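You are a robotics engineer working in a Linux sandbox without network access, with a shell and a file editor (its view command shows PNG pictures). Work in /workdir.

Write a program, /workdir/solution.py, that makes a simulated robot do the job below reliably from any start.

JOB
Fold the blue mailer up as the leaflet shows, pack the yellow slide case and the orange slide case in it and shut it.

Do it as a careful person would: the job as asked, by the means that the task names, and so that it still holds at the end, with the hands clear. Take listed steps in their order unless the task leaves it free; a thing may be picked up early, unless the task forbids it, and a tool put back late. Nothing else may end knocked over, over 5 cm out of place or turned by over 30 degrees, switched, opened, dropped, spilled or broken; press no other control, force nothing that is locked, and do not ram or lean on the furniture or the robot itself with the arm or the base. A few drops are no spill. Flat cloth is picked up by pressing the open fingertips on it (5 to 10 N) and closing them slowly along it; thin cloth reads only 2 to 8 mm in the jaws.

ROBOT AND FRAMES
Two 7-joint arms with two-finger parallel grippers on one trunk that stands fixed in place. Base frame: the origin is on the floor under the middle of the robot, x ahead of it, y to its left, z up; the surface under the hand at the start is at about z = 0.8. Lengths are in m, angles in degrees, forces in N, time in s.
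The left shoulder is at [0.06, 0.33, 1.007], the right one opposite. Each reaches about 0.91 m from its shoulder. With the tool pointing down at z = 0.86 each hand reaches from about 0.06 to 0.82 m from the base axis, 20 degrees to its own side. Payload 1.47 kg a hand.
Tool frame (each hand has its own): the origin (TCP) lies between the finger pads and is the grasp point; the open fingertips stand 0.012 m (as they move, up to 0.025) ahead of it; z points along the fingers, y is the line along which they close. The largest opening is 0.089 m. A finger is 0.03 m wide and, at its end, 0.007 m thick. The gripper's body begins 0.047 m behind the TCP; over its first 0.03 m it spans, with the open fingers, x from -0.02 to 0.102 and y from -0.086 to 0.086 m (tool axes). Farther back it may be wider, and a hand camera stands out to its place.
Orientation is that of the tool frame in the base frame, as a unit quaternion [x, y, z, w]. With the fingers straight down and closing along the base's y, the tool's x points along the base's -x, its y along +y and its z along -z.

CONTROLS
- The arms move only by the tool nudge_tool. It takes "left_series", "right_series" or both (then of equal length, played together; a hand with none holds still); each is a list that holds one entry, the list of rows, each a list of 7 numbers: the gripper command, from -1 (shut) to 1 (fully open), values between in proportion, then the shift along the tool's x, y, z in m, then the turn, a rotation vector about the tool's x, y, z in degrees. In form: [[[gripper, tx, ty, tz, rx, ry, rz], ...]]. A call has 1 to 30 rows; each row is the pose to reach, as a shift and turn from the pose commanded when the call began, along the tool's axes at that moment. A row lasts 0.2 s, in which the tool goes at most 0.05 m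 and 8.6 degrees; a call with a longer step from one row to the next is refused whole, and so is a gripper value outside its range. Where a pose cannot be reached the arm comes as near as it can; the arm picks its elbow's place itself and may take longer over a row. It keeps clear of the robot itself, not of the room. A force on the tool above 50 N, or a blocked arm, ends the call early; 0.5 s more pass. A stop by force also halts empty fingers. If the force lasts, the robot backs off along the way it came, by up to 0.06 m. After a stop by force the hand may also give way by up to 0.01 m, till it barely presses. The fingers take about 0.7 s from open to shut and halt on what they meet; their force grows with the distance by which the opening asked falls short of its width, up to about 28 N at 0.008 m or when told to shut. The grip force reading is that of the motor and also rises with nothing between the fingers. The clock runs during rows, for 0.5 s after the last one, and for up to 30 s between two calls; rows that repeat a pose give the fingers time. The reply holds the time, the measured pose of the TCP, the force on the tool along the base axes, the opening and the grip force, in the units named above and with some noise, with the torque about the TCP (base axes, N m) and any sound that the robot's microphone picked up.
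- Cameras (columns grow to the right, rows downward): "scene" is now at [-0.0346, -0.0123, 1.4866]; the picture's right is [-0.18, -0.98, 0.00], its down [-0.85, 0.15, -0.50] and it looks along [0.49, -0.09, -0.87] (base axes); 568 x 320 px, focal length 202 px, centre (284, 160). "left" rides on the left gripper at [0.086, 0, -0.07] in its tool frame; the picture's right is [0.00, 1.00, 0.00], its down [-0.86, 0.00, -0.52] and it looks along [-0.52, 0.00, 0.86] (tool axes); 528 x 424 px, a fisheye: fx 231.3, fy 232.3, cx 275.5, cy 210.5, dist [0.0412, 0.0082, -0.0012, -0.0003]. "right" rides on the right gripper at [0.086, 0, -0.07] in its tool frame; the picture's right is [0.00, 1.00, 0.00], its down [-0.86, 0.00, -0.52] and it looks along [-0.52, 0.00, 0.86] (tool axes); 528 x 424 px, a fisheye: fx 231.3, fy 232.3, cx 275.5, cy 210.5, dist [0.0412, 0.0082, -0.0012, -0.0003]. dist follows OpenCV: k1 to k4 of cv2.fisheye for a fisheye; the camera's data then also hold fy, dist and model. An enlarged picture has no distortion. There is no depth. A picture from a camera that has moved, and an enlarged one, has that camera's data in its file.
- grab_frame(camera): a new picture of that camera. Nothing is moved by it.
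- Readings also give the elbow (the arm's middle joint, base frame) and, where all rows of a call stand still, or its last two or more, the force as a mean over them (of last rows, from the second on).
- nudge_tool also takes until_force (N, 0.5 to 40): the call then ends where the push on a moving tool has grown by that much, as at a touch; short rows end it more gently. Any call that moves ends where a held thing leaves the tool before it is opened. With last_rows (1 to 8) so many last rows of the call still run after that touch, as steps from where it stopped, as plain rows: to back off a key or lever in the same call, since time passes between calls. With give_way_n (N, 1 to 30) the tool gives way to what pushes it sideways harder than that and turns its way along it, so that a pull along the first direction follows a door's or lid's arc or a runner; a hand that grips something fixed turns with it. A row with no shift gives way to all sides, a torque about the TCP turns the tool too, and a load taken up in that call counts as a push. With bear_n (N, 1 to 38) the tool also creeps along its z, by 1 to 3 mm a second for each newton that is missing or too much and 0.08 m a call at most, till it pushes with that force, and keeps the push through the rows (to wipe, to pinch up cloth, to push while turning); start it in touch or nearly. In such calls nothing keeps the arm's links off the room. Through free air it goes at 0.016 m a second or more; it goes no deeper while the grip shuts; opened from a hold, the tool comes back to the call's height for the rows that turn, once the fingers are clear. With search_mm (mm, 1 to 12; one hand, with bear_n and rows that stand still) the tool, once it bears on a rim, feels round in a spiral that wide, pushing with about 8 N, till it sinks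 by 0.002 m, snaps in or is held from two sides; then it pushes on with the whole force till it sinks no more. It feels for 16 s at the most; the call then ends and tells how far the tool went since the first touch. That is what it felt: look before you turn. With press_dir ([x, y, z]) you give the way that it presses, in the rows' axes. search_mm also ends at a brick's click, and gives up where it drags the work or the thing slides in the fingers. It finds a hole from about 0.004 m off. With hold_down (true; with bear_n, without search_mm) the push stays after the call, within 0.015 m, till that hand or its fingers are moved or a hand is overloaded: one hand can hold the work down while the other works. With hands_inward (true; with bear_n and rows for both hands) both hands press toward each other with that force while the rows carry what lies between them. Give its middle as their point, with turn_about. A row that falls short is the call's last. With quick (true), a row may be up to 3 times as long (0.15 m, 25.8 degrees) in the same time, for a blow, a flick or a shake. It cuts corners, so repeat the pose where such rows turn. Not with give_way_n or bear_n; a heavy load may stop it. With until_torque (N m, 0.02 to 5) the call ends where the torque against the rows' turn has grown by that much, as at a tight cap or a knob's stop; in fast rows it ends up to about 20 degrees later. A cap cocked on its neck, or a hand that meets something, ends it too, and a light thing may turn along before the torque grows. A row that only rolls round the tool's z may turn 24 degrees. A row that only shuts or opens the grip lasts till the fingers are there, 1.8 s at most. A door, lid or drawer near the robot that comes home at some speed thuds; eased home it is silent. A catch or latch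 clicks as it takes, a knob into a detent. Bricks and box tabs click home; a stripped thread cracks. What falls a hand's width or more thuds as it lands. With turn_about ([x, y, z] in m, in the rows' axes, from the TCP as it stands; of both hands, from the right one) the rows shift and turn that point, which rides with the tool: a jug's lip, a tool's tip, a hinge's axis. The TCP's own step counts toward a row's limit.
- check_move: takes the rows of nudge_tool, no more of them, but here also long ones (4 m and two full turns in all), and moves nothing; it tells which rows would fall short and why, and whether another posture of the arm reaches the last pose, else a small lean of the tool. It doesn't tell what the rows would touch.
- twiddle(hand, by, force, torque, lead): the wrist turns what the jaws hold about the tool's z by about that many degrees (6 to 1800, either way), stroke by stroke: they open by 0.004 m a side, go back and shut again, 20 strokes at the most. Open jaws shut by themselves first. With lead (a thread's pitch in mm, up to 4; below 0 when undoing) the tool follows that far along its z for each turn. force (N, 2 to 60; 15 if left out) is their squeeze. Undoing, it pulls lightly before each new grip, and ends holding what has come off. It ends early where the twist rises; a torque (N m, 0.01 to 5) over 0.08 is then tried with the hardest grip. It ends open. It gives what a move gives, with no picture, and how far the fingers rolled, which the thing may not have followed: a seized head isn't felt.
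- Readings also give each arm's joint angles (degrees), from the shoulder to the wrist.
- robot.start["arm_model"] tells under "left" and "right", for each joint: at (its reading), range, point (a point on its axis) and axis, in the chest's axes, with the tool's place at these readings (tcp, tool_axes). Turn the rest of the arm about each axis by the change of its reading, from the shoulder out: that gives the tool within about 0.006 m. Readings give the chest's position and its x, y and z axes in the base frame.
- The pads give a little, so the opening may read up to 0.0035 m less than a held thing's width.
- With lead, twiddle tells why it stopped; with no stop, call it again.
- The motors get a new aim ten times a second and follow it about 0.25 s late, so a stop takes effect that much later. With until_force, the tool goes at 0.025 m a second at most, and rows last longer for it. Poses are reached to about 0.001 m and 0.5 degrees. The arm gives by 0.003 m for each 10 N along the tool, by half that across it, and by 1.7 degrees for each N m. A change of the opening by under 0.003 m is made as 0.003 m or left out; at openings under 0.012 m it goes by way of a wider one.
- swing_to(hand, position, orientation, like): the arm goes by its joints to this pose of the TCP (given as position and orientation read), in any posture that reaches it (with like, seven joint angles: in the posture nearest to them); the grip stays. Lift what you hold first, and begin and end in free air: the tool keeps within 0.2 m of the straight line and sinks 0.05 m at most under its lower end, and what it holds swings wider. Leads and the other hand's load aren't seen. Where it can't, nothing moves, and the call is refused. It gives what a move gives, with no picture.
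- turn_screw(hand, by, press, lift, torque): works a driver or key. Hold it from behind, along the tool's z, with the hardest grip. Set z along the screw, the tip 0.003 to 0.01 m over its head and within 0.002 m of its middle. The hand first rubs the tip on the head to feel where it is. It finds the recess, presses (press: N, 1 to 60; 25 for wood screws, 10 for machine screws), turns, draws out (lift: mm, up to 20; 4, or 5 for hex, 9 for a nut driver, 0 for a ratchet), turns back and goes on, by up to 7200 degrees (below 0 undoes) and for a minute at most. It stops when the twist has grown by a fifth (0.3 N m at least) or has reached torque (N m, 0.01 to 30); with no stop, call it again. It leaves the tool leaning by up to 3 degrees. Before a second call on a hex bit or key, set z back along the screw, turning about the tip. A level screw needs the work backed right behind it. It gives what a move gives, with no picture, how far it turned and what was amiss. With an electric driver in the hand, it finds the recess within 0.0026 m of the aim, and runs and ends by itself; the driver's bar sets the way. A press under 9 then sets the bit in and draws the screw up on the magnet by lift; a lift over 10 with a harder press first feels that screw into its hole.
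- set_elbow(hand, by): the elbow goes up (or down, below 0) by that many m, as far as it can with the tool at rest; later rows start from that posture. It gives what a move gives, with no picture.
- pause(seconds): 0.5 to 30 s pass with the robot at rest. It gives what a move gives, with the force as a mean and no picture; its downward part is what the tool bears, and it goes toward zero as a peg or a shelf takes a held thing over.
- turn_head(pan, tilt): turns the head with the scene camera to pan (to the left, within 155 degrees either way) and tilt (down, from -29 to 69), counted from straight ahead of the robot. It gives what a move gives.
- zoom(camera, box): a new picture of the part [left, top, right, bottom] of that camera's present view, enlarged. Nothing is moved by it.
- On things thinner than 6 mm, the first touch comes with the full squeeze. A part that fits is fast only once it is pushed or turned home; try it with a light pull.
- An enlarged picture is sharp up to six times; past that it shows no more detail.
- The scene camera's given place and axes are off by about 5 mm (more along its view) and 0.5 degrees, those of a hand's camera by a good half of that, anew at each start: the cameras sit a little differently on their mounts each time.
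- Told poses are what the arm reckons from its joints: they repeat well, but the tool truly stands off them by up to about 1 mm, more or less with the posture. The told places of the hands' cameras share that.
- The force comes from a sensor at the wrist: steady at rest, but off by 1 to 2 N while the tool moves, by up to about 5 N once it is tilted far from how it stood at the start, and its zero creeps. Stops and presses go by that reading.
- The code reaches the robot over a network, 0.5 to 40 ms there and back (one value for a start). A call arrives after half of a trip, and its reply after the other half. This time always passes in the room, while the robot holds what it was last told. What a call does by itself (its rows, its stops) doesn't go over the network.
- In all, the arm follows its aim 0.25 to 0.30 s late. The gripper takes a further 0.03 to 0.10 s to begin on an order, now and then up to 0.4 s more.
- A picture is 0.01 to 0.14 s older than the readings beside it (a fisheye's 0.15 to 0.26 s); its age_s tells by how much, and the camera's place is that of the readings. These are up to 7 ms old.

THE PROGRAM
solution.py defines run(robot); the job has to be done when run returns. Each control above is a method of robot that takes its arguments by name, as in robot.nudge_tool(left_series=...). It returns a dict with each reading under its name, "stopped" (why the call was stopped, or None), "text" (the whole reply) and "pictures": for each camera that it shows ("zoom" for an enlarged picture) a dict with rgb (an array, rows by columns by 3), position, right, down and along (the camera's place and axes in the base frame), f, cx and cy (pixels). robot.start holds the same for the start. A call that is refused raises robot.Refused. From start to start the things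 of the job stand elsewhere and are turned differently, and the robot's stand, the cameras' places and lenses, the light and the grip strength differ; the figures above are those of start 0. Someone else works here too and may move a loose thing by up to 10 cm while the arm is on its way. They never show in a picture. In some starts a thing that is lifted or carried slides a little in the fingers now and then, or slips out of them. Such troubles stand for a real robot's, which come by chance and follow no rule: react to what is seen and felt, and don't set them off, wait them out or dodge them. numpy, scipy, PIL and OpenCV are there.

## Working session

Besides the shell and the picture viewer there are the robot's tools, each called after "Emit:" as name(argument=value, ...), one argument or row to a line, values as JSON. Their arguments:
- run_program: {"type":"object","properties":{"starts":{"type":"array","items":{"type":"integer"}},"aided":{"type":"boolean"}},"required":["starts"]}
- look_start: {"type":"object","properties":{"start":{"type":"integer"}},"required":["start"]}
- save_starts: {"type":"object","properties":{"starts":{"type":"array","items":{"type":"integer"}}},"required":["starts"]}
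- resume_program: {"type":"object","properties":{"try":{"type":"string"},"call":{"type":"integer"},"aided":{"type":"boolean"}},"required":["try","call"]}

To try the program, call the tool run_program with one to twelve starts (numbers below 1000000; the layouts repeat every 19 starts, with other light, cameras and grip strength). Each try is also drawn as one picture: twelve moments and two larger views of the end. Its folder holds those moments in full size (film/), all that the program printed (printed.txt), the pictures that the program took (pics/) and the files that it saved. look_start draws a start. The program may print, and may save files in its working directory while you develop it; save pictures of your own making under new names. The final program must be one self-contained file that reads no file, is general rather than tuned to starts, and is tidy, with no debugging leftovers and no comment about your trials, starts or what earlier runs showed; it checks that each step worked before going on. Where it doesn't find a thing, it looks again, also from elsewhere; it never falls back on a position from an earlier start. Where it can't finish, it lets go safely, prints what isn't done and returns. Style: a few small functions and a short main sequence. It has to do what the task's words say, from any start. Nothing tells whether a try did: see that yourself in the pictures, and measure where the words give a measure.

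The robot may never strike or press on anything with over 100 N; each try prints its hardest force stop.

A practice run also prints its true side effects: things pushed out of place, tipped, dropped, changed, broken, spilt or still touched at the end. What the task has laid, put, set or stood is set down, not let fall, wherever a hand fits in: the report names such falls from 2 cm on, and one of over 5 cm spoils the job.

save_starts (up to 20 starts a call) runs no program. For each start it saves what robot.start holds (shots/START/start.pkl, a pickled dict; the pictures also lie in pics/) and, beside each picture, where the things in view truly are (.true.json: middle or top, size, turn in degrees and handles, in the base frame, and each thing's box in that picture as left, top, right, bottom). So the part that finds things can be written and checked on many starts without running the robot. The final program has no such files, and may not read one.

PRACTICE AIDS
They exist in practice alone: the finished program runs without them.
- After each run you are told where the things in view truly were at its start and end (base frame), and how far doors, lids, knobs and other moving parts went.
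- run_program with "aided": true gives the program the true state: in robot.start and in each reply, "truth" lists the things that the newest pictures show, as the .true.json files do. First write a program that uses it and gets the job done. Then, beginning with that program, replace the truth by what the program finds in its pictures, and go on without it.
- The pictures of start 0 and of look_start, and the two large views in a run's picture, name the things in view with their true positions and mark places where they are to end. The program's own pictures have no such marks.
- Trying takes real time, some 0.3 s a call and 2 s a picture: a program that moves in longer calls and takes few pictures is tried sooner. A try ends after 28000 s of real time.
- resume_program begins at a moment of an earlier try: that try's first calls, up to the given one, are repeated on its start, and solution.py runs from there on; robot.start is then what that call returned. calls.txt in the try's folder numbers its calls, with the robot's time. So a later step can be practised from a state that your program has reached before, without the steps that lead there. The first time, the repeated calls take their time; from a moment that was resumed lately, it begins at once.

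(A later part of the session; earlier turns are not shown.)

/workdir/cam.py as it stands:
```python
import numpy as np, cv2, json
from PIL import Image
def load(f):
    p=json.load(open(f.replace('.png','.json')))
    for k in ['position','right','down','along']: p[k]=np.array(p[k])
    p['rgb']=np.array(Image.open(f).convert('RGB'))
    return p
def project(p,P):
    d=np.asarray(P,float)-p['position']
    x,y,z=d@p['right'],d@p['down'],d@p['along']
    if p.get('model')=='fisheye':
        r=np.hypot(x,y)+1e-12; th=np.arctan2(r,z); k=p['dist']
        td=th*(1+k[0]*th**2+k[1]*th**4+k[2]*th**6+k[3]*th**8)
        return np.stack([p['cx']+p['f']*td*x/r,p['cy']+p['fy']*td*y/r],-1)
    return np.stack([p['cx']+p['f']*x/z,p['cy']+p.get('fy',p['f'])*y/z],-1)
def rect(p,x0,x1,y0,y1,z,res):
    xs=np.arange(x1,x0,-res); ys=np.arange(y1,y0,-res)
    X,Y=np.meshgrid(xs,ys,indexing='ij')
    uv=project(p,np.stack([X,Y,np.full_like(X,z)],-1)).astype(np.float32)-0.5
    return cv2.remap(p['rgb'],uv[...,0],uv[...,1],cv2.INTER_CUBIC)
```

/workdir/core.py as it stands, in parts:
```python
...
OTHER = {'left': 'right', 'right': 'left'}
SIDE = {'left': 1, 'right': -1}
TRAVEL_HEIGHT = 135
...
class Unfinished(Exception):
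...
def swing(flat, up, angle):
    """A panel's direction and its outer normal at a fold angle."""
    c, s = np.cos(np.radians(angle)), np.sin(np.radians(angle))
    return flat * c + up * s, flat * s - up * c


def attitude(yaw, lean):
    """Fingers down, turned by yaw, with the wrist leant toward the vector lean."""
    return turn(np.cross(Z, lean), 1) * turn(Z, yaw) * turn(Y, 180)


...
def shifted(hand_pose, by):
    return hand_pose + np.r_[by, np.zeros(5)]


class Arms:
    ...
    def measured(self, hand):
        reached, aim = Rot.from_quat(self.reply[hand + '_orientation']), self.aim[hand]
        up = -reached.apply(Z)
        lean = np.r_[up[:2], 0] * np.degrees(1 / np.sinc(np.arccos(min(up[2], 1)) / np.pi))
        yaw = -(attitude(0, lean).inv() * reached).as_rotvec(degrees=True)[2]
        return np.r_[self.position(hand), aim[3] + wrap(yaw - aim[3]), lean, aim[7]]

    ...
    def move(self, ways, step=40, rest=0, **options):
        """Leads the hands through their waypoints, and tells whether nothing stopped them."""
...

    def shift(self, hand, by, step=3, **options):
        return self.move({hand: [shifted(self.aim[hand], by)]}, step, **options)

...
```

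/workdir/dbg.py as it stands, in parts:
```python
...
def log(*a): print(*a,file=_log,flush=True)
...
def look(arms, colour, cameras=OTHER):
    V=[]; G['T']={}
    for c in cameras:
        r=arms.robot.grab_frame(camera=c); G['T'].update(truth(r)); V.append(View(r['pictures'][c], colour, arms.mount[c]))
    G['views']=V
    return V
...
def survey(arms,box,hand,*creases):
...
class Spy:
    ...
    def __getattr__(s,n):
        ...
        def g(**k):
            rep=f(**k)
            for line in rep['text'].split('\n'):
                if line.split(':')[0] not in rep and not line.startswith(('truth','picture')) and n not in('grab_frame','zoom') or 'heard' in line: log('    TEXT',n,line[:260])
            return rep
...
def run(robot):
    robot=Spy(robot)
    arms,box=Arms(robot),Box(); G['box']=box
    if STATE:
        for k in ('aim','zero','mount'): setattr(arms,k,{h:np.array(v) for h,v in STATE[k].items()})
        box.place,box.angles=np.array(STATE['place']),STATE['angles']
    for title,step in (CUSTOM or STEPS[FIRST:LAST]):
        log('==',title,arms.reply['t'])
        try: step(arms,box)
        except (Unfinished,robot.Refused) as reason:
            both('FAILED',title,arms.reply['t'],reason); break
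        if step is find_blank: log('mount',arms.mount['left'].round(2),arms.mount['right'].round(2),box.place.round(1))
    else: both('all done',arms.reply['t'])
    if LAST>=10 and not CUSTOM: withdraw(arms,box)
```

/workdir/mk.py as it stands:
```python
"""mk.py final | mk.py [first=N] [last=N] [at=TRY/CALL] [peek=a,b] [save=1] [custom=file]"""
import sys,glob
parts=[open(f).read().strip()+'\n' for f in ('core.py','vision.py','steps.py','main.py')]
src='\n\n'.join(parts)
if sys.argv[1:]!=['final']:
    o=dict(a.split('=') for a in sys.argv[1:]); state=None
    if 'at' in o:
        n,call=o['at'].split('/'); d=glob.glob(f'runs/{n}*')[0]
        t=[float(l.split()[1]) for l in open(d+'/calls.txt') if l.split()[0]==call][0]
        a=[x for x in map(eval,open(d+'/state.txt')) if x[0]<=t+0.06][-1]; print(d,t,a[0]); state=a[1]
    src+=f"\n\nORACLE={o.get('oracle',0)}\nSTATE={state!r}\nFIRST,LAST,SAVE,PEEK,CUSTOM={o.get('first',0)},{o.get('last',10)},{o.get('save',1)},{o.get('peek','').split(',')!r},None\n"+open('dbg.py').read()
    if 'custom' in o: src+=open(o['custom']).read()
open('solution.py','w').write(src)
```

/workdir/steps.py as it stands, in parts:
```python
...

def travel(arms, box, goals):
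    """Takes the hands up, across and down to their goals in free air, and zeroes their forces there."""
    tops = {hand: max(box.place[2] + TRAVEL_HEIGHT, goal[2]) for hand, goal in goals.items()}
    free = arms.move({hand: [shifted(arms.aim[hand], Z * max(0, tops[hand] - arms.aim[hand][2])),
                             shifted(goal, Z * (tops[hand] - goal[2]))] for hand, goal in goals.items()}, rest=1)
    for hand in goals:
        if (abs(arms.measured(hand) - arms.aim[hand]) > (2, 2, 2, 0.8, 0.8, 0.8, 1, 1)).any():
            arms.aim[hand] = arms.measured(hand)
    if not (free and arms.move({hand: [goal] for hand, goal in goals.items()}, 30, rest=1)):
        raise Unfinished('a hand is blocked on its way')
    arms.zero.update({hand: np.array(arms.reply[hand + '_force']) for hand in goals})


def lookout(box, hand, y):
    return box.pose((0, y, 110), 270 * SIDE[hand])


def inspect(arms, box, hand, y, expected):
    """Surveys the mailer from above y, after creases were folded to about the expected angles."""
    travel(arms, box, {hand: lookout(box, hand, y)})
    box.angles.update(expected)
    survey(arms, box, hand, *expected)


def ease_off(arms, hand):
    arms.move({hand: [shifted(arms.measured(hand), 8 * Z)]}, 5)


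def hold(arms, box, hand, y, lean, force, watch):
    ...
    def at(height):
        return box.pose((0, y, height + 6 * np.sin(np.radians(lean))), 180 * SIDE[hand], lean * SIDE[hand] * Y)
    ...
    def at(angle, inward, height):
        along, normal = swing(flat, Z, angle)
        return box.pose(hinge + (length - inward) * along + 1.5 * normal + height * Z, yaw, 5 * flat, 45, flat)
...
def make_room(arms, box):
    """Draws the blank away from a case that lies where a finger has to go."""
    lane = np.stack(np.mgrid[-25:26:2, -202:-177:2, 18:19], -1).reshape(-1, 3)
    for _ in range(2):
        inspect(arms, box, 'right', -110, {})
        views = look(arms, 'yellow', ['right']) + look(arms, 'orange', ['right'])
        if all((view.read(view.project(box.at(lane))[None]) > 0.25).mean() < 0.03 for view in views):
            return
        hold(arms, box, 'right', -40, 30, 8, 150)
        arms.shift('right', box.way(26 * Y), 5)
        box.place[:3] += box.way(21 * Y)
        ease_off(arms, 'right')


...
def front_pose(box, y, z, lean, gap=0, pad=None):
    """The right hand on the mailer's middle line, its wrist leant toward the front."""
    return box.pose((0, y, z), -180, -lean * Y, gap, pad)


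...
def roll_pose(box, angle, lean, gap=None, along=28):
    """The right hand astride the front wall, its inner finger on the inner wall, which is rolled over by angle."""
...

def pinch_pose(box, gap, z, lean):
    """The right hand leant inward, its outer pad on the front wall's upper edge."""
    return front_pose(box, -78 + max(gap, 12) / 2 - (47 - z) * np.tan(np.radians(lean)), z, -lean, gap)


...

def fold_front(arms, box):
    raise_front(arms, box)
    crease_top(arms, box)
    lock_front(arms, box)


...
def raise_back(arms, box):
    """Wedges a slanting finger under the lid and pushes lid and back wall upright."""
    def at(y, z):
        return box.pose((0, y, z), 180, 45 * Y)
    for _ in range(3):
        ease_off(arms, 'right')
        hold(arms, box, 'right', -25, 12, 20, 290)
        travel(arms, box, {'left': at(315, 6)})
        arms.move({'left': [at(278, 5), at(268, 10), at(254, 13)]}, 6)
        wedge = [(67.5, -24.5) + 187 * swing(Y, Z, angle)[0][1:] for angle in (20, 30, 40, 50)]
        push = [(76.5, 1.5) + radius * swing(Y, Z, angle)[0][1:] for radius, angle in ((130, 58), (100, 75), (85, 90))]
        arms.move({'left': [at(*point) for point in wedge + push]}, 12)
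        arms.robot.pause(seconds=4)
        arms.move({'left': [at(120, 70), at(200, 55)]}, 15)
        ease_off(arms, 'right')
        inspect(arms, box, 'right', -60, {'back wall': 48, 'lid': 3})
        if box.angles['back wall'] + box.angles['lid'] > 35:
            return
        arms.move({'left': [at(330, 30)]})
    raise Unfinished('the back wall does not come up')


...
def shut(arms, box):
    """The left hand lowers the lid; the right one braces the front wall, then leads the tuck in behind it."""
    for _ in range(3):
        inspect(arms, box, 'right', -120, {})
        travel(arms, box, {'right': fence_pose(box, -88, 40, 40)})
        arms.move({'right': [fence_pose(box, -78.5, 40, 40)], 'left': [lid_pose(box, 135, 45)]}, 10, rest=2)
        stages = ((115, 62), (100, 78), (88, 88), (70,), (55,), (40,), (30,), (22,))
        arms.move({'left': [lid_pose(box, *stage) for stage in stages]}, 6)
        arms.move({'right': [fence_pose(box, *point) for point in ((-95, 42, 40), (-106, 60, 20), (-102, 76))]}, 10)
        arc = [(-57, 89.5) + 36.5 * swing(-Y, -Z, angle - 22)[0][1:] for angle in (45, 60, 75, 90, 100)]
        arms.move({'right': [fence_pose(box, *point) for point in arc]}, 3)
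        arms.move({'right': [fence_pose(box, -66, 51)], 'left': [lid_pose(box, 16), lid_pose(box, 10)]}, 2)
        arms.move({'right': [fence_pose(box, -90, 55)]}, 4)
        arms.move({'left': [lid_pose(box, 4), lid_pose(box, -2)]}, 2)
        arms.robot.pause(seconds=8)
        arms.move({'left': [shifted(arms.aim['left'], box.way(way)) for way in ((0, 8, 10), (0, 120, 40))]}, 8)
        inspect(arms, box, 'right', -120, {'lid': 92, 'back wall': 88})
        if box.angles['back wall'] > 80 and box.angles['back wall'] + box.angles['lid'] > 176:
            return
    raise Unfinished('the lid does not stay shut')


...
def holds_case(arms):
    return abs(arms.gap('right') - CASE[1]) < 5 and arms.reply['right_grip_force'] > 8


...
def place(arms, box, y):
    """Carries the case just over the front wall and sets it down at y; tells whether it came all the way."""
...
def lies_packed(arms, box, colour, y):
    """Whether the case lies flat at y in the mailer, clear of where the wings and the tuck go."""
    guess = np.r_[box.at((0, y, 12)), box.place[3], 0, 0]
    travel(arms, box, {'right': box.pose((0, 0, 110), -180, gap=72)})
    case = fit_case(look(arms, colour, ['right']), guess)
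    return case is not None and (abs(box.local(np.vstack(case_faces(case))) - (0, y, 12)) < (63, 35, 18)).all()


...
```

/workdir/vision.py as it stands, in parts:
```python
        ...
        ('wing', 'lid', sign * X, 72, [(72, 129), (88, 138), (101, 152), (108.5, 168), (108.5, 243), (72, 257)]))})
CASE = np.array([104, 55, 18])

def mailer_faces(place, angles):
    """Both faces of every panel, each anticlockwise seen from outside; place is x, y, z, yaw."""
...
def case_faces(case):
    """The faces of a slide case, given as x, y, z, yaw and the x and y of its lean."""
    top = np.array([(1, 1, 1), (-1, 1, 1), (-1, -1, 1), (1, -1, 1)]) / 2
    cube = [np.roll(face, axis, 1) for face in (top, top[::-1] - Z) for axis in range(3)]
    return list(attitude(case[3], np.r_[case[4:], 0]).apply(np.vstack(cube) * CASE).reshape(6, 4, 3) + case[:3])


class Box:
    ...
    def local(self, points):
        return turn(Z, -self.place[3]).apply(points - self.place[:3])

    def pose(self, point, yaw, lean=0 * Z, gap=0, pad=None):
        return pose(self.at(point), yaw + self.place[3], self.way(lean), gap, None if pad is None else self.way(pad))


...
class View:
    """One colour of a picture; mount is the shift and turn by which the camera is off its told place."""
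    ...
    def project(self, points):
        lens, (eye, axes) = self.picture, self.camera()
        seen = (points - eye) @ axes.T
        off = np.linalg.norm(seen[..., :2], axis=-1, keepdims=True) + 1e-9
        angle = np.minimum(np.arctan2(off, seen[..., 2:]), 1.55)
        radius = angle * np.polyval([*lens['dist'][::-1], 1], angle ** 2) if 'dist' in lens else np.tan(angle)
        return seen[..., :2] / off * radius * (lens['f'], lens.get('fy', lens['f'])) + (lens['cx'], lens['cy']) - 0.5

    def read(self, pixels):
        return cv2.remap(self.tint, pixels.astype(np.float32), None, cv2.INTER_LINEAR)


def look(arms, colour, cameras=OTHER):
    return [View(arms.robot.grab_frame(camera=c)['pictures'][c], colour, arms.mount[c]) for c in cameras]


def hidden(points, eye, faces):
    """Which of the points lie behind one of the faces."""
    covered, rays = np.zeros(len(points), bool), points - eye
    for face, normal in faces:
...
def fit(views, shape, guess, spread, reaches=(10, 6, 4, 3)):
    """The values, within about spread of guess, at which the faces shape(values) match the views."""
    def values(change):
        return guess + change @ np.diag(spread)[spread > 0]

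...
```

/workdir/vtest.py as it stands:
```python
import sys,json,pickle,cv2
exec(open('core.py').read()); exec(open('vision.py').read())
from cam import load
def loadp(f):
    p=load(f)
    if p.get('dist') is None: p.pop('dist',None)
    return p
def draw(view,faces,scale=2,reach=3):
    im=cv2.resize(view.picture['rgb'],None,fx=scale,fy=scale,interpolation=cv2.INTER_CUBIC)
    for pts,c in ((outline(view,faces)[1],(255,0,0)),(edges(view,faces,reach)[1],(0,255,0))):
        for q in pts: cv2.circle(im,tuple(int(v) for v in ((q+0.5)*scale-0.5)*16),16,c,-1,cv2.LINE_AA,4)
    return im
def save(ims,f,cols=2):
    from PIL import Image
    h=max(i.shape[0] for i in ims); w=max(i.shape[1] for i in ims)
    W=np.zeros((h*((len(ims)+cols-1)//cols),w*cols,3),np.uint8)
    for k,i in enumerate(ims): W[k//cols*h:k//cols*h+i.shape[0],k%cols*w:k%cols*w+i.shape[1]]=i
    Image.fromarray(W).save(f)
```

Emit:
resume_program(
  try="033_start8",
  call=259,
  aided=true,
)

```text
start 8: the program ran to its end; ended at 315 s after 8 calls; force stops 0; side effects: none; picture: runs/034_start8/film.png
truly, at the start (base frame, m): blue mailer middle [0.38, 0.118, 0.816], turned 0.0 degrees; yellow slide case middle [0.333, -0.092, 0.824], turned -1.0 degrees; blue mailer inside top [0.38, 0.12, 0.818], turned 0.0 degrees; orange slide case middle [0.446, -0.172, 0.824], turned -172.0 degrees; packing board middle [0.38, 0.145, 0.807], turned -90.0 degrees; blue mailer back wall middle [0.38, 0.218, 0.816], turned to -0.0 degrees (shut 90.0, open 0.0); blue mailer left side middle [0.281, 0.118, 0.816], turned to 0.0 degrees (shut 90.0, open 0.0); blue mailer inner wall middle [0.38, -0.032, 0.816], turned to 0.0 degrees (shut 90.0, open 0.0); blue mailer left back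 ear middle [0.281, 0.217, 0.816], turned to 0.0 degrees (shut 90.0, open 0.0); blue mailer right side middle [0.479, 0.118, 0.816], turned to 0.0 degrees (shut 90.0, open 0.0); blue mailer front wall middle [0.38, 0.019, 0.816], turned to -0.0 degrees (shut 90.0, open 0.0); blue mailer wall top middle [0.38, -0.007, 0.816], turned to 0.0 degrees (shut 90.0, open 0.0); blue mailer right back ear middle [0.479, 0.217, 0.816], turned to 0.0 degrees (shut 90.0, open 0.0); blue mailer left front ear middle [0.281, 0.017, 0.816], turned to -0.0 degrees (shut 90.0, open 0.0); blue mailer right front ear middle [0.479, 0.017, 0.816], turned to -0.0 degrees (shut 90.0, open 0.0); blue mailer lid middle [0.38, 0.312, 0.816], turned to 0.0 degrees (shut 90.0, open 0.0)
truly, at the end (base frame, m): blue mailer middle [0.382, 0.142, 0.816], turned 0.0 degrees; yellow slide case middle [0.333, -0.092, 0.824], turned -1.0 degrees; blue mailer inside top [0.382, 0.144, 0.818], turned 0.0 degrees; orange slide case middle [0.446, -0.172, 0.824], turned -172.0 degrees; blue mailer right back ear middle [0.434, 0.217, 0.84], turned to 84.7 degrees (shut 90.0, open 0.0); blue mailer left back ear middle [0.331, 0.218, 0.84], turned to 85.4 degrees (shut 90.0, open 0.0); blue mailer lid middle [0.383, 0.335, 0.817], turned to -0.2 degrees (shut 90.0, open 0.0); blue mailer back wall middle [0.383, 0.241, 0.817], turned to 0.2 degrees (shut 90.0, open 0.0); blue mailer lid flap middle [0.384, 0.425, 0.817], turned to -0.0 degrees (shut 90.0, open 0.0); blue mailer right side middle [0.459, 0.141, 0.839], turned to 88.6 degrees (shut 90.0, open 0.0); blue mailer left side middle [0.305, 0.143, 0.839], turned to 88.6 degrees (shut 90.0, open 0.0); packing board middle [0.38, 0.145, 0.807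], turned -90.0 degrees; blue mailer wall top middle [0.381, 0.069, 0.862], turned to 78.6 degrees (shut 90.0, open 0.0); blue mailer right lid wing middle [0.473, 0.338, 0.817], turned to 0.0 degrees (shut 90.0, open 0.0); blue mailer left lid wing middle [0.294, 0.339, 0.817], turned to 0.0 degrees (shut 90.0, open 0.0); blue mailer inner wall middle [0.381, 0.072, 0.841], turned to 100.3 degrees (shut 90.0, open 0.0)
truly, parts that move: blue mailer back wall turns from 90 (shut) to 0 (open) degrees: -0 at the start, -0 to 1.3 on the way, 0.2 at the end; blue mailer left side turns from 90 (shut) to 0 (open) degrees: 0 at the start, 0 to 145.2 on the way, 88.6 at the end; blue mailer inner wall turns from 90 (shut) to 0 (open) degrees: 0 at the start, 0 to 109.5 on the way, 100.3 at the end; blue mailer left back ear turns from 90 (shut) to 0 (open) degrees: 0 at the start, -25.7 to 149 on the way, 85.4 at the end; blue mailer right side turns from 90 (shut) to 0 (open) degrees: 0 at the start, 0 to 142.9 on the way, 88.6 at the end; blue mailer front wall turns from 90 (shut) to 0 (open) degrees: -0 at the start, -0 to 90.7 on the way, 89.5 at the end; blue mailer wall top turns from 90 (shut) to 0 (open) degrees: 0 at the start, 0 to 98.4 on the way, 78.6 at the end; blue mailer right back ear turns from 90 (shut) to 0 (open) degrees: 0 at the start, -19.3 to 146.7 on the way, 84.7 at the end
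all done 315.4
```

```bash
cd /workdir && grep -v "^truth" runs/034_start8/log.txt | cut -c1-420 | tail -32; python - <<'EOF'
import pickle
S=pickle.load(open('/workdir/shots/0/start.pkl','rb'))
for h in ('left','right'): print(h,S['arm_model'][h]['range'])
EOF
```

```text
left_ft_torque: [0.27, -0.07, 0.04]
left_finger_gap: 0.0
left_grip_force: 22.5
left_joint angles: [13.8, -11.1, -9.5, 155.0, 51.0, 45.1, -36.4]
left_elbow: [0.0559, 0.3399, 1.304]
right_position: [0.3821, 0.022, 0.9499]
right_orientation: [-0.702, 0.712, -0.001, -0.001]
right_force: [0.3, 0.0, 0.1]
right_ft_torque: [-0.01, 0.06, 0.01]
right_finger_gap: 0.0
right_grip_force: 22.3
right_joint angles: [149.8, -43.2, -84.6, 113.8, -44.5, 76.4, 171.0]
right_elbow: [0.257, -0.384, 1.2238]
left joints allow a turn about the tool's z of: [140.0, -210.0]
chest position: [-0.0001, 0.0001, 1.007]
chest axes: [[1.0, 0.0, 0.0], [0.0, 1.0, 0.0], [0.0, 0.0, 1.0]]
head pan, tilt: [25.5, 51.7]
    310.3 probe r e=0.3,-0.0,0.4 F=0.1,0.0,0.4 g=0.0/23 l e=-0.9,0.0,0.7 F=-0.1,0.1,-0.4 g=0.0/23 
0 ('right', array([ 382.,   22.,  950., -271.,    0.,    0.,    0.,    0.]), [149.8, -43.2, -84.6, 113.8, -44.5, 76.4, 171.0], [0.257, -0.384, 1.2238]) ('left', array([384., 205., 949., 179.,  -1.,  35.,   0.,   0.]), [9.9, -25.9, -7.9, 150.0, 37.8, 59.1, -19.2], [-0.019, 0.351, 1.2931])
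    311.5 probe r e=0.8,0.1,-0.3 F=-0.4,0.0,-0.1 g=0.0/22 l e=-0.3,0.0,0.0 F=0.3,0.4,0.0 g=0.0/23 
3 ('right', array([ 383.,   77.,  949., -253.,   -0.,   -6.,    0.,    0.]), [158.4, -44.9, -89.9, 109.2, -45.6, 70.9, 154.8], [0.2718, -0.3571, 1.215]) ('left', array([384., 250., 949., 197.,  -1.,  28.,   0.,   0.]), [2.9, -26.3, -5.6, 148.2, 29.4, 62.0, 0.0], [-0.0231, 0.3389, 1.2929])
    312.7 probe r e=0.4,0.2,0.2 F=-0.3,-0.1,0.5 g=0.0/22 l e=0.4,0.2,0.6 F=0.7,0.9,-0.3 g=0.0/22 
6 ('right', array([ 383.,  132.,  949., -235.,   -0.,  -12.,    0.,    0.]), [166.1, -50.8, -91.9, 104.4, -51.2, 67.4, 140.7], [0.2939, -0.334, 1.191]) ('left', array([385., 296., 949., 215.,  -0.,  21.,   0.,   0.]), [-3.9, -26.2, -3.1, 146.4, 22.1, 63.6, 17.9], [-0.023, 0.3271, 1.293])
    313.8 probe r e=0.4,0.7,0.3 F=-0.5,-0.3,0.4 g=0.0/22 l e=0.2,0.6,0.5 F=0.5,1.1,-0.8 g=0.0/23 
9 ('right', array([ 384.,  188.,  949., -217.,   -0.,  -18.,    0.,    0.]), [174.1, -55.6, -94.5, 98.4, -55.9, 63.7, 125.2], [0.3082, -0.3032, 1.1691]) ('left', array([385., 341., 949., 233.,  -0.,  14.,   0.,   0.]), [-10.5, -25.8, -0.6, 145.0, 15.5, 64.1, 34.9], [-0.0191, 0.3159, 1.2941])
    314.6 probe r e=-0.5,-41.9,0.9 F=-0.6,-0.2,0.2 g=0.0/22 l e=-0.0,-30.6,0.5 F=0.3,1.2,-0.7 g=0.0/23  [175.4, -61.3, -91.2, 96.7, -61.9, 66.2, 123.1] [-12.6, -25.7, 0.6, 144.6, 13.2, 63.7, 40.9]
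12 ('right', array([ 385.,  243.,  949., -199.,   -0.,  -24.,    0.,    0.]), [175.4, -61.3, -91.2, 96.7, -61.9, 66.2, 123.1], [0.3212, -0.298, 1.1471]) ('left', array([386., 387., 949., 251.,  -0.,   7.,   0.,   0.]), [-12.6, -25.7, 0.6, 144.6, 13.2, 63.7, 40.9], [-0.0179, 0.312, 1.2939])
    315.4 probe r e=0.2,-97.3,0.6 F=-0.5,-0.4,0.2 g=0.0/22 l e=2.7,-61.2,-1.0 F=0.3,1.4,-0.9 g=0.0/22  [175.5, -61.3, -91.4, 96.5, -61.9, 66.2, 123.0] [-14.7, -24.8, 1.6, 144.0, 11.3, 62.9, 46.7]
15 ('right', array([ 385.,  298.,  949., -181.,   -0.,  -30.,    0.,    0.]), [175.5, -61.3, -91.4, 96.5, -61.9, 66.2, 123.0], [0.3212, -0.298, 1.1471]) ('left', array([387., 433., 949., 269.,   0.,   0.,   0.,   0.]), [-14.7, -24.8, 1.6, 144.0, 11.3, 62.9, 46.7], [-0.012, 0.309, 1.2949])
right every row is in reach
left every row is in reach
all done 315.4
left [[-175.0, 175.0], [-116.0, 118.0], [-175.0, 175.0], [-3.0, 181.0], [-175.0, 175.0], [-95.0, 178.0], [-175.0, 175.0]]
right [[-175.0, 175.0], [-116.0, 118.0], [-175.0, 175.0], [-3.0, 181.0], [-175.0, 175.0], [-95.0, 178.0], [-175.0, 175.0]]
```

```bash
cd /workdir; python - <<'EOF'
import pickle,numpy as np
for s in range(19):
    S=pickle.load(open(f'/workdir/shots/{s}/start.pkl','rb'))
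    print(s,np.round(S['left_joint angles']).astype(int),np.round(S['right_joint angles']).astype(int),np.round(S['left_position'],2),np.round(S['right_position'],2),np.round(S['right_orientation'],1),np.round(S['chest position'],2))
EOF
```

```text
0 [  37  -10    2  103    0   88 -141] [  76  -44  -39  115  -26  101 -139] [0.39 0.06 1.12] [ 0.38 -0.27  1.13] [0. 1. 0. 0.] [-0.   -0.    1.01]
1 [  61  -28  -23  119  -11   88 -139] [  73  -19  -42  117  -13   78 -144] [0.36 0.16 1.1 ] [ 0.43 -0.16  1.05] [0. 1. 0. 0.] [-0.   -0.    1.01]
2 [  68  -37  -27  121  -16   93 -135] [  57  -22  -19  119   -7   82 -140] [0.34 0.19 1.11] [ 0.37 -0.13  1.08] [0. 1. 0. 0.] [-0.    0.    1.01]
3 [  47  -20  -11  116   -4   83 -143] [  57  -24  -19  113   -8   90 -141] [0.37 0.12 1.09] [ 0.36 -0.15  1.12] [0. 1. 0. 0.] [-0.   -0.    1.01]
4 [  75  -45  -42  125  -28   92 -138] [  43  -13   -5  106   -1   87 -141] [0.38 0.26 1.07] [ 0.38 -0.08  1.12] [ 0.  1.  0. -0.] [-0.    0.    1.01]
5 [  37  -12    0  100    0   92 -142] [  75  -44  -39  117  -26   99 -139] [0.38 0.08 1.15] [ 0.38 -0.27  1.12] [0. 1. 0. 0.] [-0.   -0.    1.01]
6 [  38  -35  -20  125  -11   88 -159] [  40  -14    7  100    2   94 -133] [0.37 0.28 1.09] [ 0.32 -0.03  1.16] [-0.  1.  0.  0.] [ 0.   -0.    1.01]
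7 [  43  -14   -5  106   -1   88 -142] [  65  -36  -25  117  -14   96 -138] [0.38 0.09 1.12] [ 0.34 -0.2   1.14] [-0.  1.  0.  0.] [-0.   -0.    1.01]
8 [  55  -24  -18  118   -7   85 -141] [  82  -29  -48  118  -21   83 -139] [0.37 0.14 1.1 ] [ 0.42 -0.19  1.07] [0. 1. 0. 0.] [-0.    0.    1.01]
9 [  85  -46  -42  114  -30  102 -134] [  55  -19  -16  109   -5   89 -141] [0.38 0.26 1.13] [ 0.37 -0.12  1.12] [0. 1. 0. 0.] [-0.    0.    1.01]
10 [  69  -34  -28  121  -16   90 -135] [  45  -15   -7  114   -2   81 -141] [0.35 0.18 1.1 ] [ 0.38 -0.09  1.08] [0. 1. 0. 0.] [-0.   -0.    1.01]
11 [  68  -37  -28  120  -16   94 -135] [  54  -17  -15  116   -4   80 -140] [0.34 0.19 1.12] [ 0.38 -0.1   1.07] [0. 1. 0. 0.] [-0.   -0.    1.01]
12 [  63  -39  -24  118  -15   98 -138] [  48  -14  -10  102   -2   92 -142] [0.33 0.22 1.14] [ 0.38 -0.1   1.15] [ 0.  1. -0. -0.] [ 0.   -0.    1.01]
13 [  53  -20  -16  108   -5   92 -142] [  67  -36  -26  114  -15   99 -137] [0.37 0.13 1.14] [ 0.34 -0.2   1.15] [0. 1. 0. 0.] [0.   0.   1.01]
14 [  53   -8  -22  110   -3   77 -149] [  75  -47  -37  114  -27  104 -139] [0.45 0.12 1.06] [ 0.36 -0.29  1.14] [ 0.  1. -0.  0.] [-0.    0.    1.01]
15 [  59  -21  -31  119  -11   80 -149] [  83  -17  -50  114  -13   78 -142] [0.42 0.19 1.06] [ 0.44 -0.14  1.05] [0. 1. 0. 0.] [ 0.   -0.    1.01]
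16 [  78  -34  -45  121  -23   85 -139] [  41  -13   -4  104   -1   90 -142] [0.41 0.21 1.06] [ 0.38 -0.09  1.13] [-0.  1. -0.  0.] [ 0.   -0.    1.01]
17 [  37  -21  -15  116   -5   84 -156] [  64  -29  -25  121  -12   86 -138] [0.41 0.21 1.1 ] [ 0.36 -0.16  1.09] [0. 1. 0. 0.] [ 0.   -0.    1.01]
18 [  87  -40  -44  108  -27  101 -136] [  57  -24  -19  112   -8   90 -140] [0.4  0.24 1.14] [ 0.37 -0.14  1.13] [0. 1. 0. 0.] [-0.    0.    1.01]
```

```bash
cd /workdir && cat > t6.py <<'EOF'
exec(open('vtest.py').read())
ims=[]
for f,col in (('runs/033_start2/cs23.pkl','yellow'),('runs/033_start6/cs25.pkl','orange')):
    d=pickle.load(open(f,'rb')); V=[View(p,col,m) for p,m in d['views']]
    t=d['truth'][col+' slide case']; c=np.r_[1000*np.array(t['centre']),t['yaw'],0,0]
    im=draw(V[0],case_faces(c),2); ims.append(im[100:650,150:900])
for f in ('runs/033_start6/sv19.pkl','runs/033_start6/sv11.pkl'):
    d=pickle.load(open(f,'rb')); V=[View(p,'blue',m) for p,m in d['views']]
    ang={k:d['angles'].get(k,d['before'][1][k]) for k in d['before'][1]}
    ims.append(draw(V[0],mailer_faces(d['place'],ang),2)[200:800,150:900])
save(ims,'pics/a.png',2)
EOF
python t6.py
```

```text
(no output)
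```

View /workdir/pics/a.png

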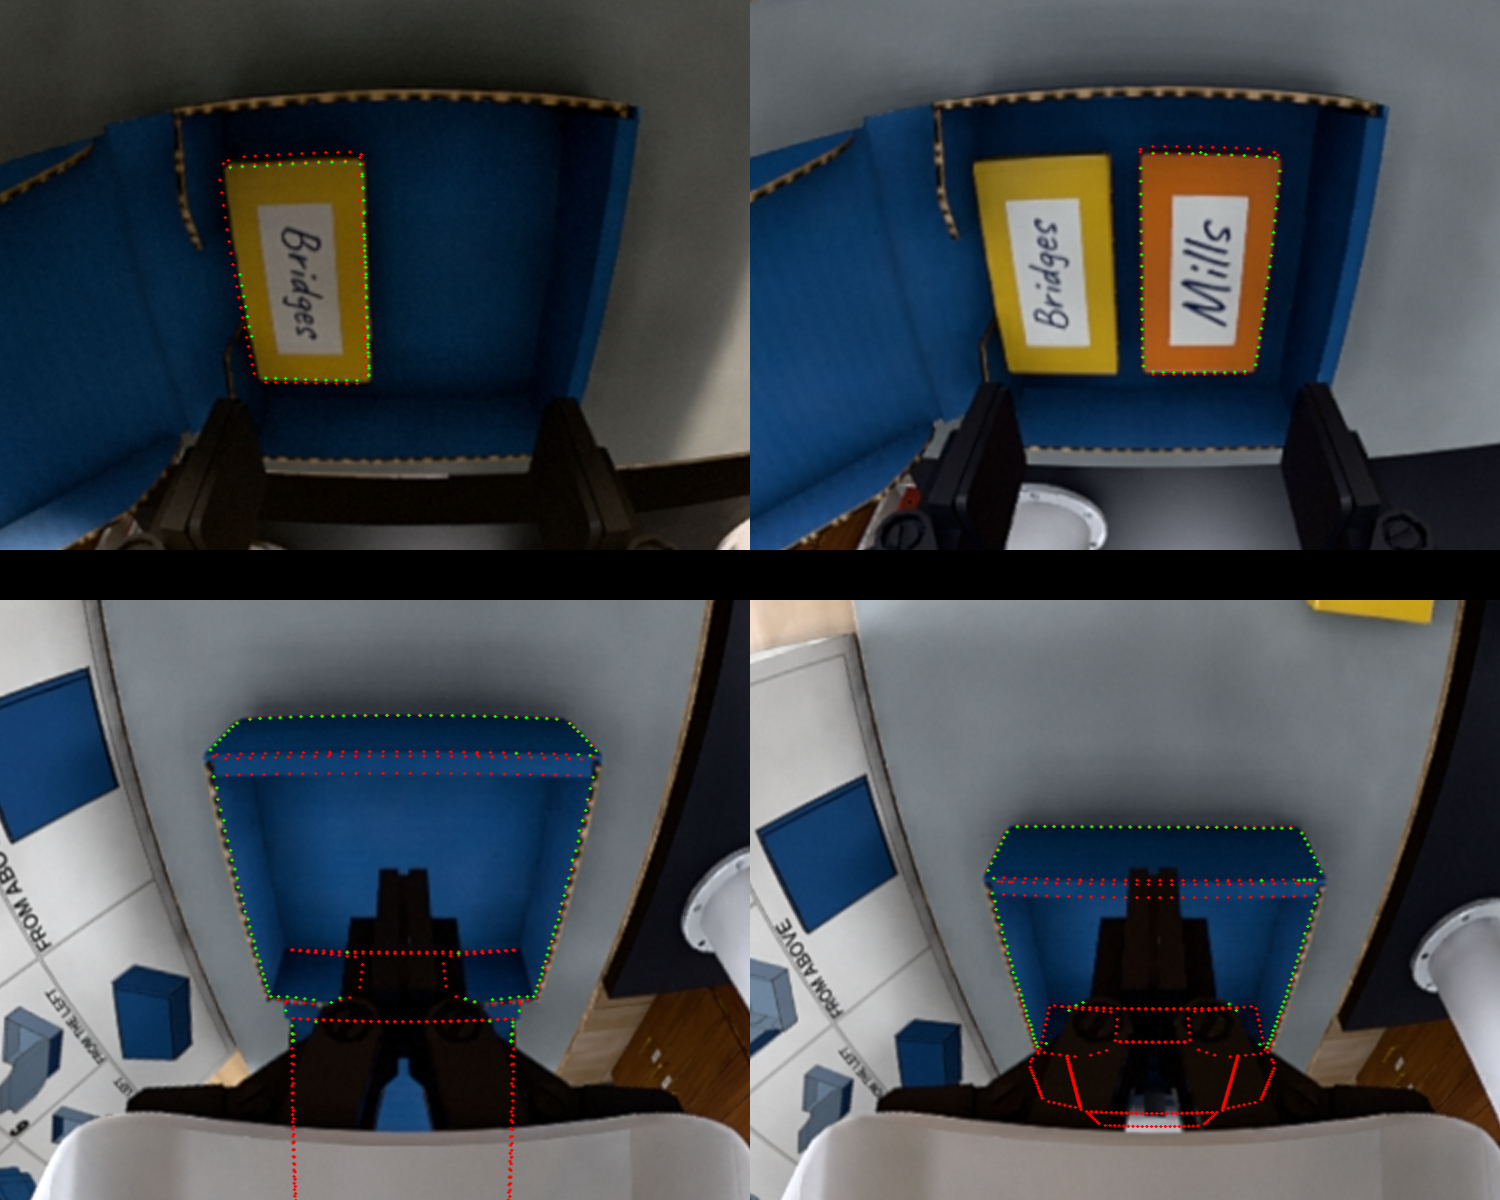

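```bash
cd /workdir && python - <<'EOF'
s=open('core.py').read()
s=s.replace('''    def shift(self, hand, by''','''    def raise_elbow(self, hand, goal):
        """Swings the arm to goal with the elbow on top, if it has drifted to where the shoulder's range runs out."""
        first, _, third, elbow, _, wrist, roll = self.reply[hand + '_joint angles']
        if abs(third) > 30:
            self.reply = self.robot.swing_to(hand=hand, position=(goal[:3] / 1000).tolist(),
                                             orientation=attitude(goal[3], goal[4:7]).as_quat().tolist(),
                                             like=[first + third, 0, 0, elbow, 0, wrist, roll])

    def shift(self, hand, by''')
open('core.py','w').write(s)

s=open('steps.py').read()
old=s[s.index("def travel("):s.index("def ease_off")]
new='''def travel(arms, box, goals):
    """Takes the hands up, across and down to their goals in free air, and zeroes their forces there."""
    above = {hand: shifted(goal, Z * max(0, box.place[2] + TRAVEL_HEIGHT - goal[2])) for hand, goal in goals.items()}
    free = arms.move({hand: [shifted(arms.aim[hand], Z * max(0, top[2] - arms.aim[hand][2])), top]
                      for hand, top in above.items()}, rest=1)
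    for hand in goals:
        if free and len(goals) == 2:
            arms.raise_elbow(hand, above[hand])
        if (abs(arms.measured(hand) - arms.aim[hand]) > (2, 2, 2, 0.8, 0.8, 0.8, 1, 1)).any():
            arms.aim[hand] = arms.measured(hand)
    if not (free and arms.move({hand: [above[hand], goal] for hand, goal in goals.items()}, 30, rest=1)):
        raise Unfinished('a hand is blocked on its way')
    arms.zero.update({hand: np.array(arms.reply[hand + '_force']) for hand in goals})


def lookout(box, hand, y, yaw=270):
    """From here the hand's camera looks along the mailer, or across it with a yaw of 180."""
    return box.pose((0, y, 110), yaw * SIDE[hand])


def inspect(arms, box, hand, y, expected, yaw=270):
    """Surveys the mailer from above y, after creases were folded to about the expected angles."""
    travel(arms, box, {hand: lookout(box, hand, y, yaw)})
    box.angles.update(expected)
    survey(arms, box, hand, *expected)


'''
s=s.replace(old,new)
old=s[s.index("def pinch_pose("):s.index("def fold_front")]
new='''def pinch_pose(box, gap, depth, lean=20):
    """The right hand leant inward, its outer pad reaching depth down past the front wall's upper edge."""
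    _, y, z = (0, -78, 47) - depth * swing(Z, Y, lean)[0]
    return np.r_[front_pose(box, y, z, -lean, max(gap, (-68.5 - y) / np.cos(np.radians(lean))), -Y)[:7], gap]


def lock_front(arms, box):
    """Rolls the inner wall in; a slanting pinch lifts its tabs over the base, and a press clicks them home."""
    for _ in range(4):
        arms.move({'right': [roll_pose(box, 65, 25, 0, 20), roll_pose(box, 65, 25, 45)]}, 4, rest=2)
        arms.move({'right': [roll_pose(box, *stage) for stage in ((90, 25), (110, 20), (130, 12), (145, 5))]}, 3)
        arms.clicks = 0
        for stage in ((30, 14), (24, 14), (19, 14), (7, 14), (13, 19), (17, 24), (22, 24)):
            arms.move({'right': [pinch_pose(box, *stage)]}, 3, rest=1)
        arms.move({'right': [front_pose(box, -72, 30, 0, 35), front_pose(box, -72, 60, 0, 35)]}, 10)
        arms.move({'right': [front_pose(box, -69, 60, 0)]}, rest=2)
        for z in (44, 41, 38):
            arms.move({'right': [front_pose(box, -69, z, 0)]}, 3, rest=1)
        arms.move({'right': [front_pose(box, -69, 60, 0)]}, 10)
        if arms.clicks >= 2:
            break
    box.angles.update({'wall top': 85, 'inner wall': 95})
    inspect(arms, box, 'right', -30, {'front wall': 89}, 180)
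    if box.angles['front wall'] < 82:
        raise Unfinished('the tabs are not in their slots')


'''
s=s.replace(old,new)
s=s.replace("inspect(arms, box, 'right', -60, {'back wall': 48, 'lid': 3})","inspect(arms, box, 'right', 10, {'back wall': 45}, 180)")
s=s.replace("if box.angles['back wall'] + box.angles['lid'] > 35:","if box.angles['back wall'] > 30:")
s=s.replace("""        inspect(arms, box, 'right', -120, {})
        if pick""","""        inspect(arms, box, 'right', 0, {}, 180)
        if pick""")
s=s.replace("""        inspect(arms, box, 'right', -120, {})
        travel(arms, box, {'right': fence""","""        inspect(arms, box, 'right', -30, {}, 180)
        travel(arms, box, {'right': fence""")
old=s[s.index("        inspect(arms, box, 'right', -120, {'lid': 92"):s.index("    raise Unfinished('the lid does not stay shut')")]
new='''        travel(arms, box, {'right': lookout(box, 'right', 0, 180)})
        if look(arms, 'blue', ['right'])[0].share(box.at(grid(np.s_[-72:-71, -60:100:4, 60:120:4]))) < 0.01:
            return
'''
s=s.replace(old,new)
s=s.replace("    lane = np.stack(np.mgrid[-25:26:2, -202:-177:2, 18:19], -1).reshape(-1, 3)\n","")
s=s.replace("all((view.read(view.project(box.at(lane))[None]) > 0.25).mean() < 0.03 for view in views)","all(view.share(box.at(grid(np.s_[-25:26:2, -202:-177:2, 18:19]))) < 0.03 for view in views)")
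s=s.replace("    return case is not None and (abs(box.local(np.vstack(case_faces(case))) - (0, y, 12)) < (63, 35, 18)).all()","    return case is not None and (abs(box.local(np.vstack(case_faces(case))) - (0, y, 0)) < (63, 36, 30)).all()")
s=s.replace("    travel(arms, box, {'right': box.pose((0, 0, 110), -180, gap=72)})\n    case = fit_case","    travel(arms, box, {'right': lookout(box, 'right', 0, 180)})\n    case = fit_case")
open('steps.py','w').write(s)

s=open('vision.py').read()
s=s.replace('''cv2.INTER_LINEAR)

''','''cv2.INTER_LINEAR)

    def share(self, points):
        return (self.read(self.project(points)[None]) > 0.25).mean()


def grid(ranges):
    return np.mgrid[ranges].reshape(3, -1).T

''')
open('vision.py','w').write(s)
s=open('dbg.py').read()
s=s.replace("        log('==',title,arms.reply['t'])","        log('==',title,arms.reply['t'],*[np.round(arms.reply[h+'_joint angles']).astype(int) for h in OTHER])")
s=s.replace("            rep=f(**k)\n","            rep=f(**k)\n            if n=='swing_to': log('    SWING',k['hand'],np.round(k['like']),rep[k['hand']+'_joint angles'],rep['t'])\n")
s=s.replace("('truth','picture')","('truth','picture','left joints allow','right joints allow')")
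open('dbg.py','w').write(s)
EOF
awk '$2>236 && $2<240' runs/033_start6/calls.txt
cat > t7.py <<'EOF'
exec(open('vtest.py').read())
import glob
for dims in ((104,55,18),(103,54,18),(102,53,18),(102,53,17)):
    CASE=np.array(dims); E=[]
    for f in sorted(glob.glob('runs/033*/cs*.pkl')):
        d=pickle.load(open(f,'rb')); t=min(d['truth'].values(),key=lambda t:np.linalg.norm(1000*np.array(t['centre'])-d['guess'][:3]))
        V=[View(p,t['name'].split()[0],m) for p,m in d['views']]
        c=fit(V,case_faces,d['guess'],np.array([10,10,8,8,10,10]),(16,10,6,4,3)); E.append(np.r_[len(V),c[:3]-1000*np.array(t['centre']),c[4:]])
    E=np.array(E)
    for n in (1,2): print(dims,n,E[E[:,0]==n].mean(0).round(1),E[E[:,0]==n].std(0).round(1))
EOF
python t7.py
```

```text
138 237.2 s nudge_tool
139 237.2 s grab_frame
140 237.2 s grab_frame
141 239.6 s nudge_tool
142 239.6 s grab_frame
143 239.6 s grab_frame
(104, 55, 18) 1 [ 1.  -3.2  1.2 -6.9  2.4 -3.6] [0.  1.3 0.8 2.1 1.2 1.6]
(104, 55, 18) 2 [ 2.  -0.8 -0.2 -2.  -0.6  0. ] [0.  1.  0.2 0.5 1.3 0.9]
(103, 54, 18) 1 [ 1.  -1.7  0.6 -3.9  1.5 -3.6] [0.  1.3 0.6 2.  1.1 1.8]
(103, 54, 18) 2 [ 2.  -0.8 -0.4 -1.1 -0.2 -0.7] [0.  0.9 0.2 0.7 0.9 1. ]
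(102, 53, 18) 1 [ 1.  -0.2  0.  -0.8  0.5 -3.5] [0.  1.2 0.6 2.  1.  1.9]
(102, 53, 18) 2 [ 2.  -0.7 -0.4  0.  -0.8 -0.8] [0.  1.  0.4 1.4 1.5 1.4]
(102, 53, 17) 1 [ 1.  -0.2  0.  -0.3  0.6 -3.5] [0.  1.2 0.6 2.  1.  1.9]
(102, 53, 17) 2 [ 2.  -0.8 -0.4  0.5 -0.8 -0.9] [0.  1.1 0.4 1.4 1.5 1.3]
```

```bash
cd /workdir && sed -i 's/CASE = np.array(\[104, 55, 18\])/CASE = np.array([102, 53, 18])/' vision.py && sed -i "s/abs(arms.gap('right') - CASE\[1\]) < 5/abs(arms.gap('right') - CASE[1]) < 6/" steps.py && cat > exp.py <<'EOF'
CUSTOM=[('lock',lock_front)]
EOF
cat > lg.py <<'EOF'
import sys,re
t=open(sys.argv[1]).read()
if len(sys.argv)>2: t=t[t.index(sys.argv[2]):]
if len(sys.argv)>3 and sys.argv[3] in t: t=t[:t.index(sys.argv[3])]
t=re.sub(r'\n +peek +\[[^]]*\]',' |',t); t=re.sub(r' [NF][FB]E=\d+','',t); t=re.sub(r' +',' ',t); t=re.sub(r' \d\.\ds\n','\n',t)
print(t)
EOF
python mk.py at=033_start6/138 custom=exp.py peek=lock_front
```

```text
runs/033_start6 237.2 237.2
```

Emit:
resume_program(
  try="033_start6",
  call=138,
  aided=true,
)

```text
start 6: the program ran to its end; ended at 343 s after 186 calls; force stops 1, the hardest at 50 N; side effects: slide mailer is still touched; picture: runs/035_start6/film.png
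truly, at the start (base frame, m): blue mailer middle [0.38, 0.218, 0.816], turned 0.0 degrees; yellow slide case middle [0.289, -0.023, 0.824], turned -89.0 degrees; blue mailer inside top [0.38, 0.22, 0.818], turned 0.0 degrees; orange slide case middle [0.426, -0.051, 0.824], turned 2.0 degrees; blue mailer back wall middle [0.38, 0.318, 0.816], turned to -0.0 degrees (shut 90.0, open 0.0); packing board middle [0.38, 0.245, 0.807], turned -90.0 degrees; blue mailer left back ear middle [0.281, 0.317, 0.816], turned to 0.0 degrees (shut 90.0, open 0.0); blue mailer left side middle [0.281, 0.218, 0.816], turned to 0.0 degrees (shut 90.0, open 0.0); blue mailer right back ear middle [0.479, 0.317, 0.816], turned to 0.0 degrees (shut 90.0, open 0.0); blue mailer right side middle [0.479, 0.218, 0.816], turned to 0.0 degrees (shut 90.0, open 0.0); blue mailer lid middle [0.38, 0.412, 0.816], turned to 0.0 degrees (shut 90.0, open 0.0); blue mailer left lid wing middle [0.291, 0.415, 0.816], turned to 0.0 degrees (shut 90.0, open 0.0); blue mailer front wall middle [0.38, 0.119, 0.816], turned to -0.0 degrees (shut 90.0, open 0.0); blue mailer right lid wing middle [0.469, 0.415, 0.816], turned to 0.0 degrees (shut 90.0, open 0.0); mailer leaflet middle [0.63, 0.245, 0.933], turned -90.0 degrees; blue mailer left front ear middle [0.281, 0.117, 0.816], turned to -0.0 degrees (shut 90.0, open 0.0)
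truly, at the end (base frame, m): blue mailer middle [0.38, 0.22, 0.816], turned 0.0 degrees; yellow slide case middle [0.289, -0.023, 0.824], turned -89.0 degrees; blue mailer inside top [0.38, 0.222, 0.818], turned 0.0 degrees; orange slide case middle [0.426, -0.051, 0.824], turned 2.0 degrees; blue mailer back wall middle [0.38, 0.319, 0.817], turned to 0.6 degrees (shut 90.0, open 0.0); packing board middle [0.38, 0.245, 0.807], turned -90.0 degrees; blue mailer left back ear middle [0.327, 0.295, 0.841], turned to 86.0 degrees (shut 90.0, open 0.0); blue mailer right back ear middle [0.433, 0.296, 0.841], turned to 84.6 degrees (shut 90.0, open 0.0); blue mailer inner wall middle [0.38, 0.121, 0.879], turned to 22.6 degrees (shut 90.0, open 0.0); blue mailer left side middle [0.302, 0.22, 0.839], turned to 85.6 degrees (shut 90.0, open 0.0); blue mailer right side middle [0.459, 0.22, 0.839], turned to 85.0 degrees (shut 90.0, open 0.0); blue mailer wall top middle [0.38, 0.115, 0.855], turned to 33.8 degrees (shut 90.0, open 0.0); blue mailer left front ear middle [0.33, 0.144, 0.841], turned to 84.3 degrees (shut 90.0, open 0.0); blue mailer right front ear middle [0.43, 0.144, 0.841], turned to 85.0 degrees (shut 90.0, open 0.0); blue mailer front wall middle [0.38, 0.129, 0.834], turned to 50.9 degrees (shut 90.0, open 0.0); blue mailer lid middle [0.379, 0.413, 0.817], turned to -0.7 degrees (shut 90.0, open 0.0)
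truly, parts that move: blue mailer back wall turns from 90 (shut) to 0 (open) degrees: -0 at the start, -0 to 0.6 on the way, 0.6 at the end; blue mailer left back ear turns from 90 (shut) to 0 (open) degrees: 0 at the start, -26.1 to 150.2 on the way, 86 at the end; blue mailer left side turns from 90 (shut) to 0 (open) degrees: 0 at the start, 0 to 145.3 on the way, 85.6 at the end; blue mailer right back ear turns from 90 (shut) to 0 (open) degrees: 0 at the start, -20.7 to 147.8 on the way, 84.6 at the end; blue mailer right side turns from 90 (shut) to 0 (open) degrees: 0 at the start, 0 to 143.4 on the way, 85 at the end; blue mailer lid turns from 90 (shut) to 0 (open) degrees: 0 at the start, -0.7 to 0 on the way, -0.7 at the end; blue mailer left lid wing turns from 90 (shut) to 0 (open) degrees: 0 at the start, 0 to 0 on the way, 0 at the end; blue mailer front wall turns from 90 (shut) to 0 (open) degrees: -0 at the start, -0 to 92.3 on the way, 50.9 at the end
FAILED lock 343.2 a hand is blocked on its way
```

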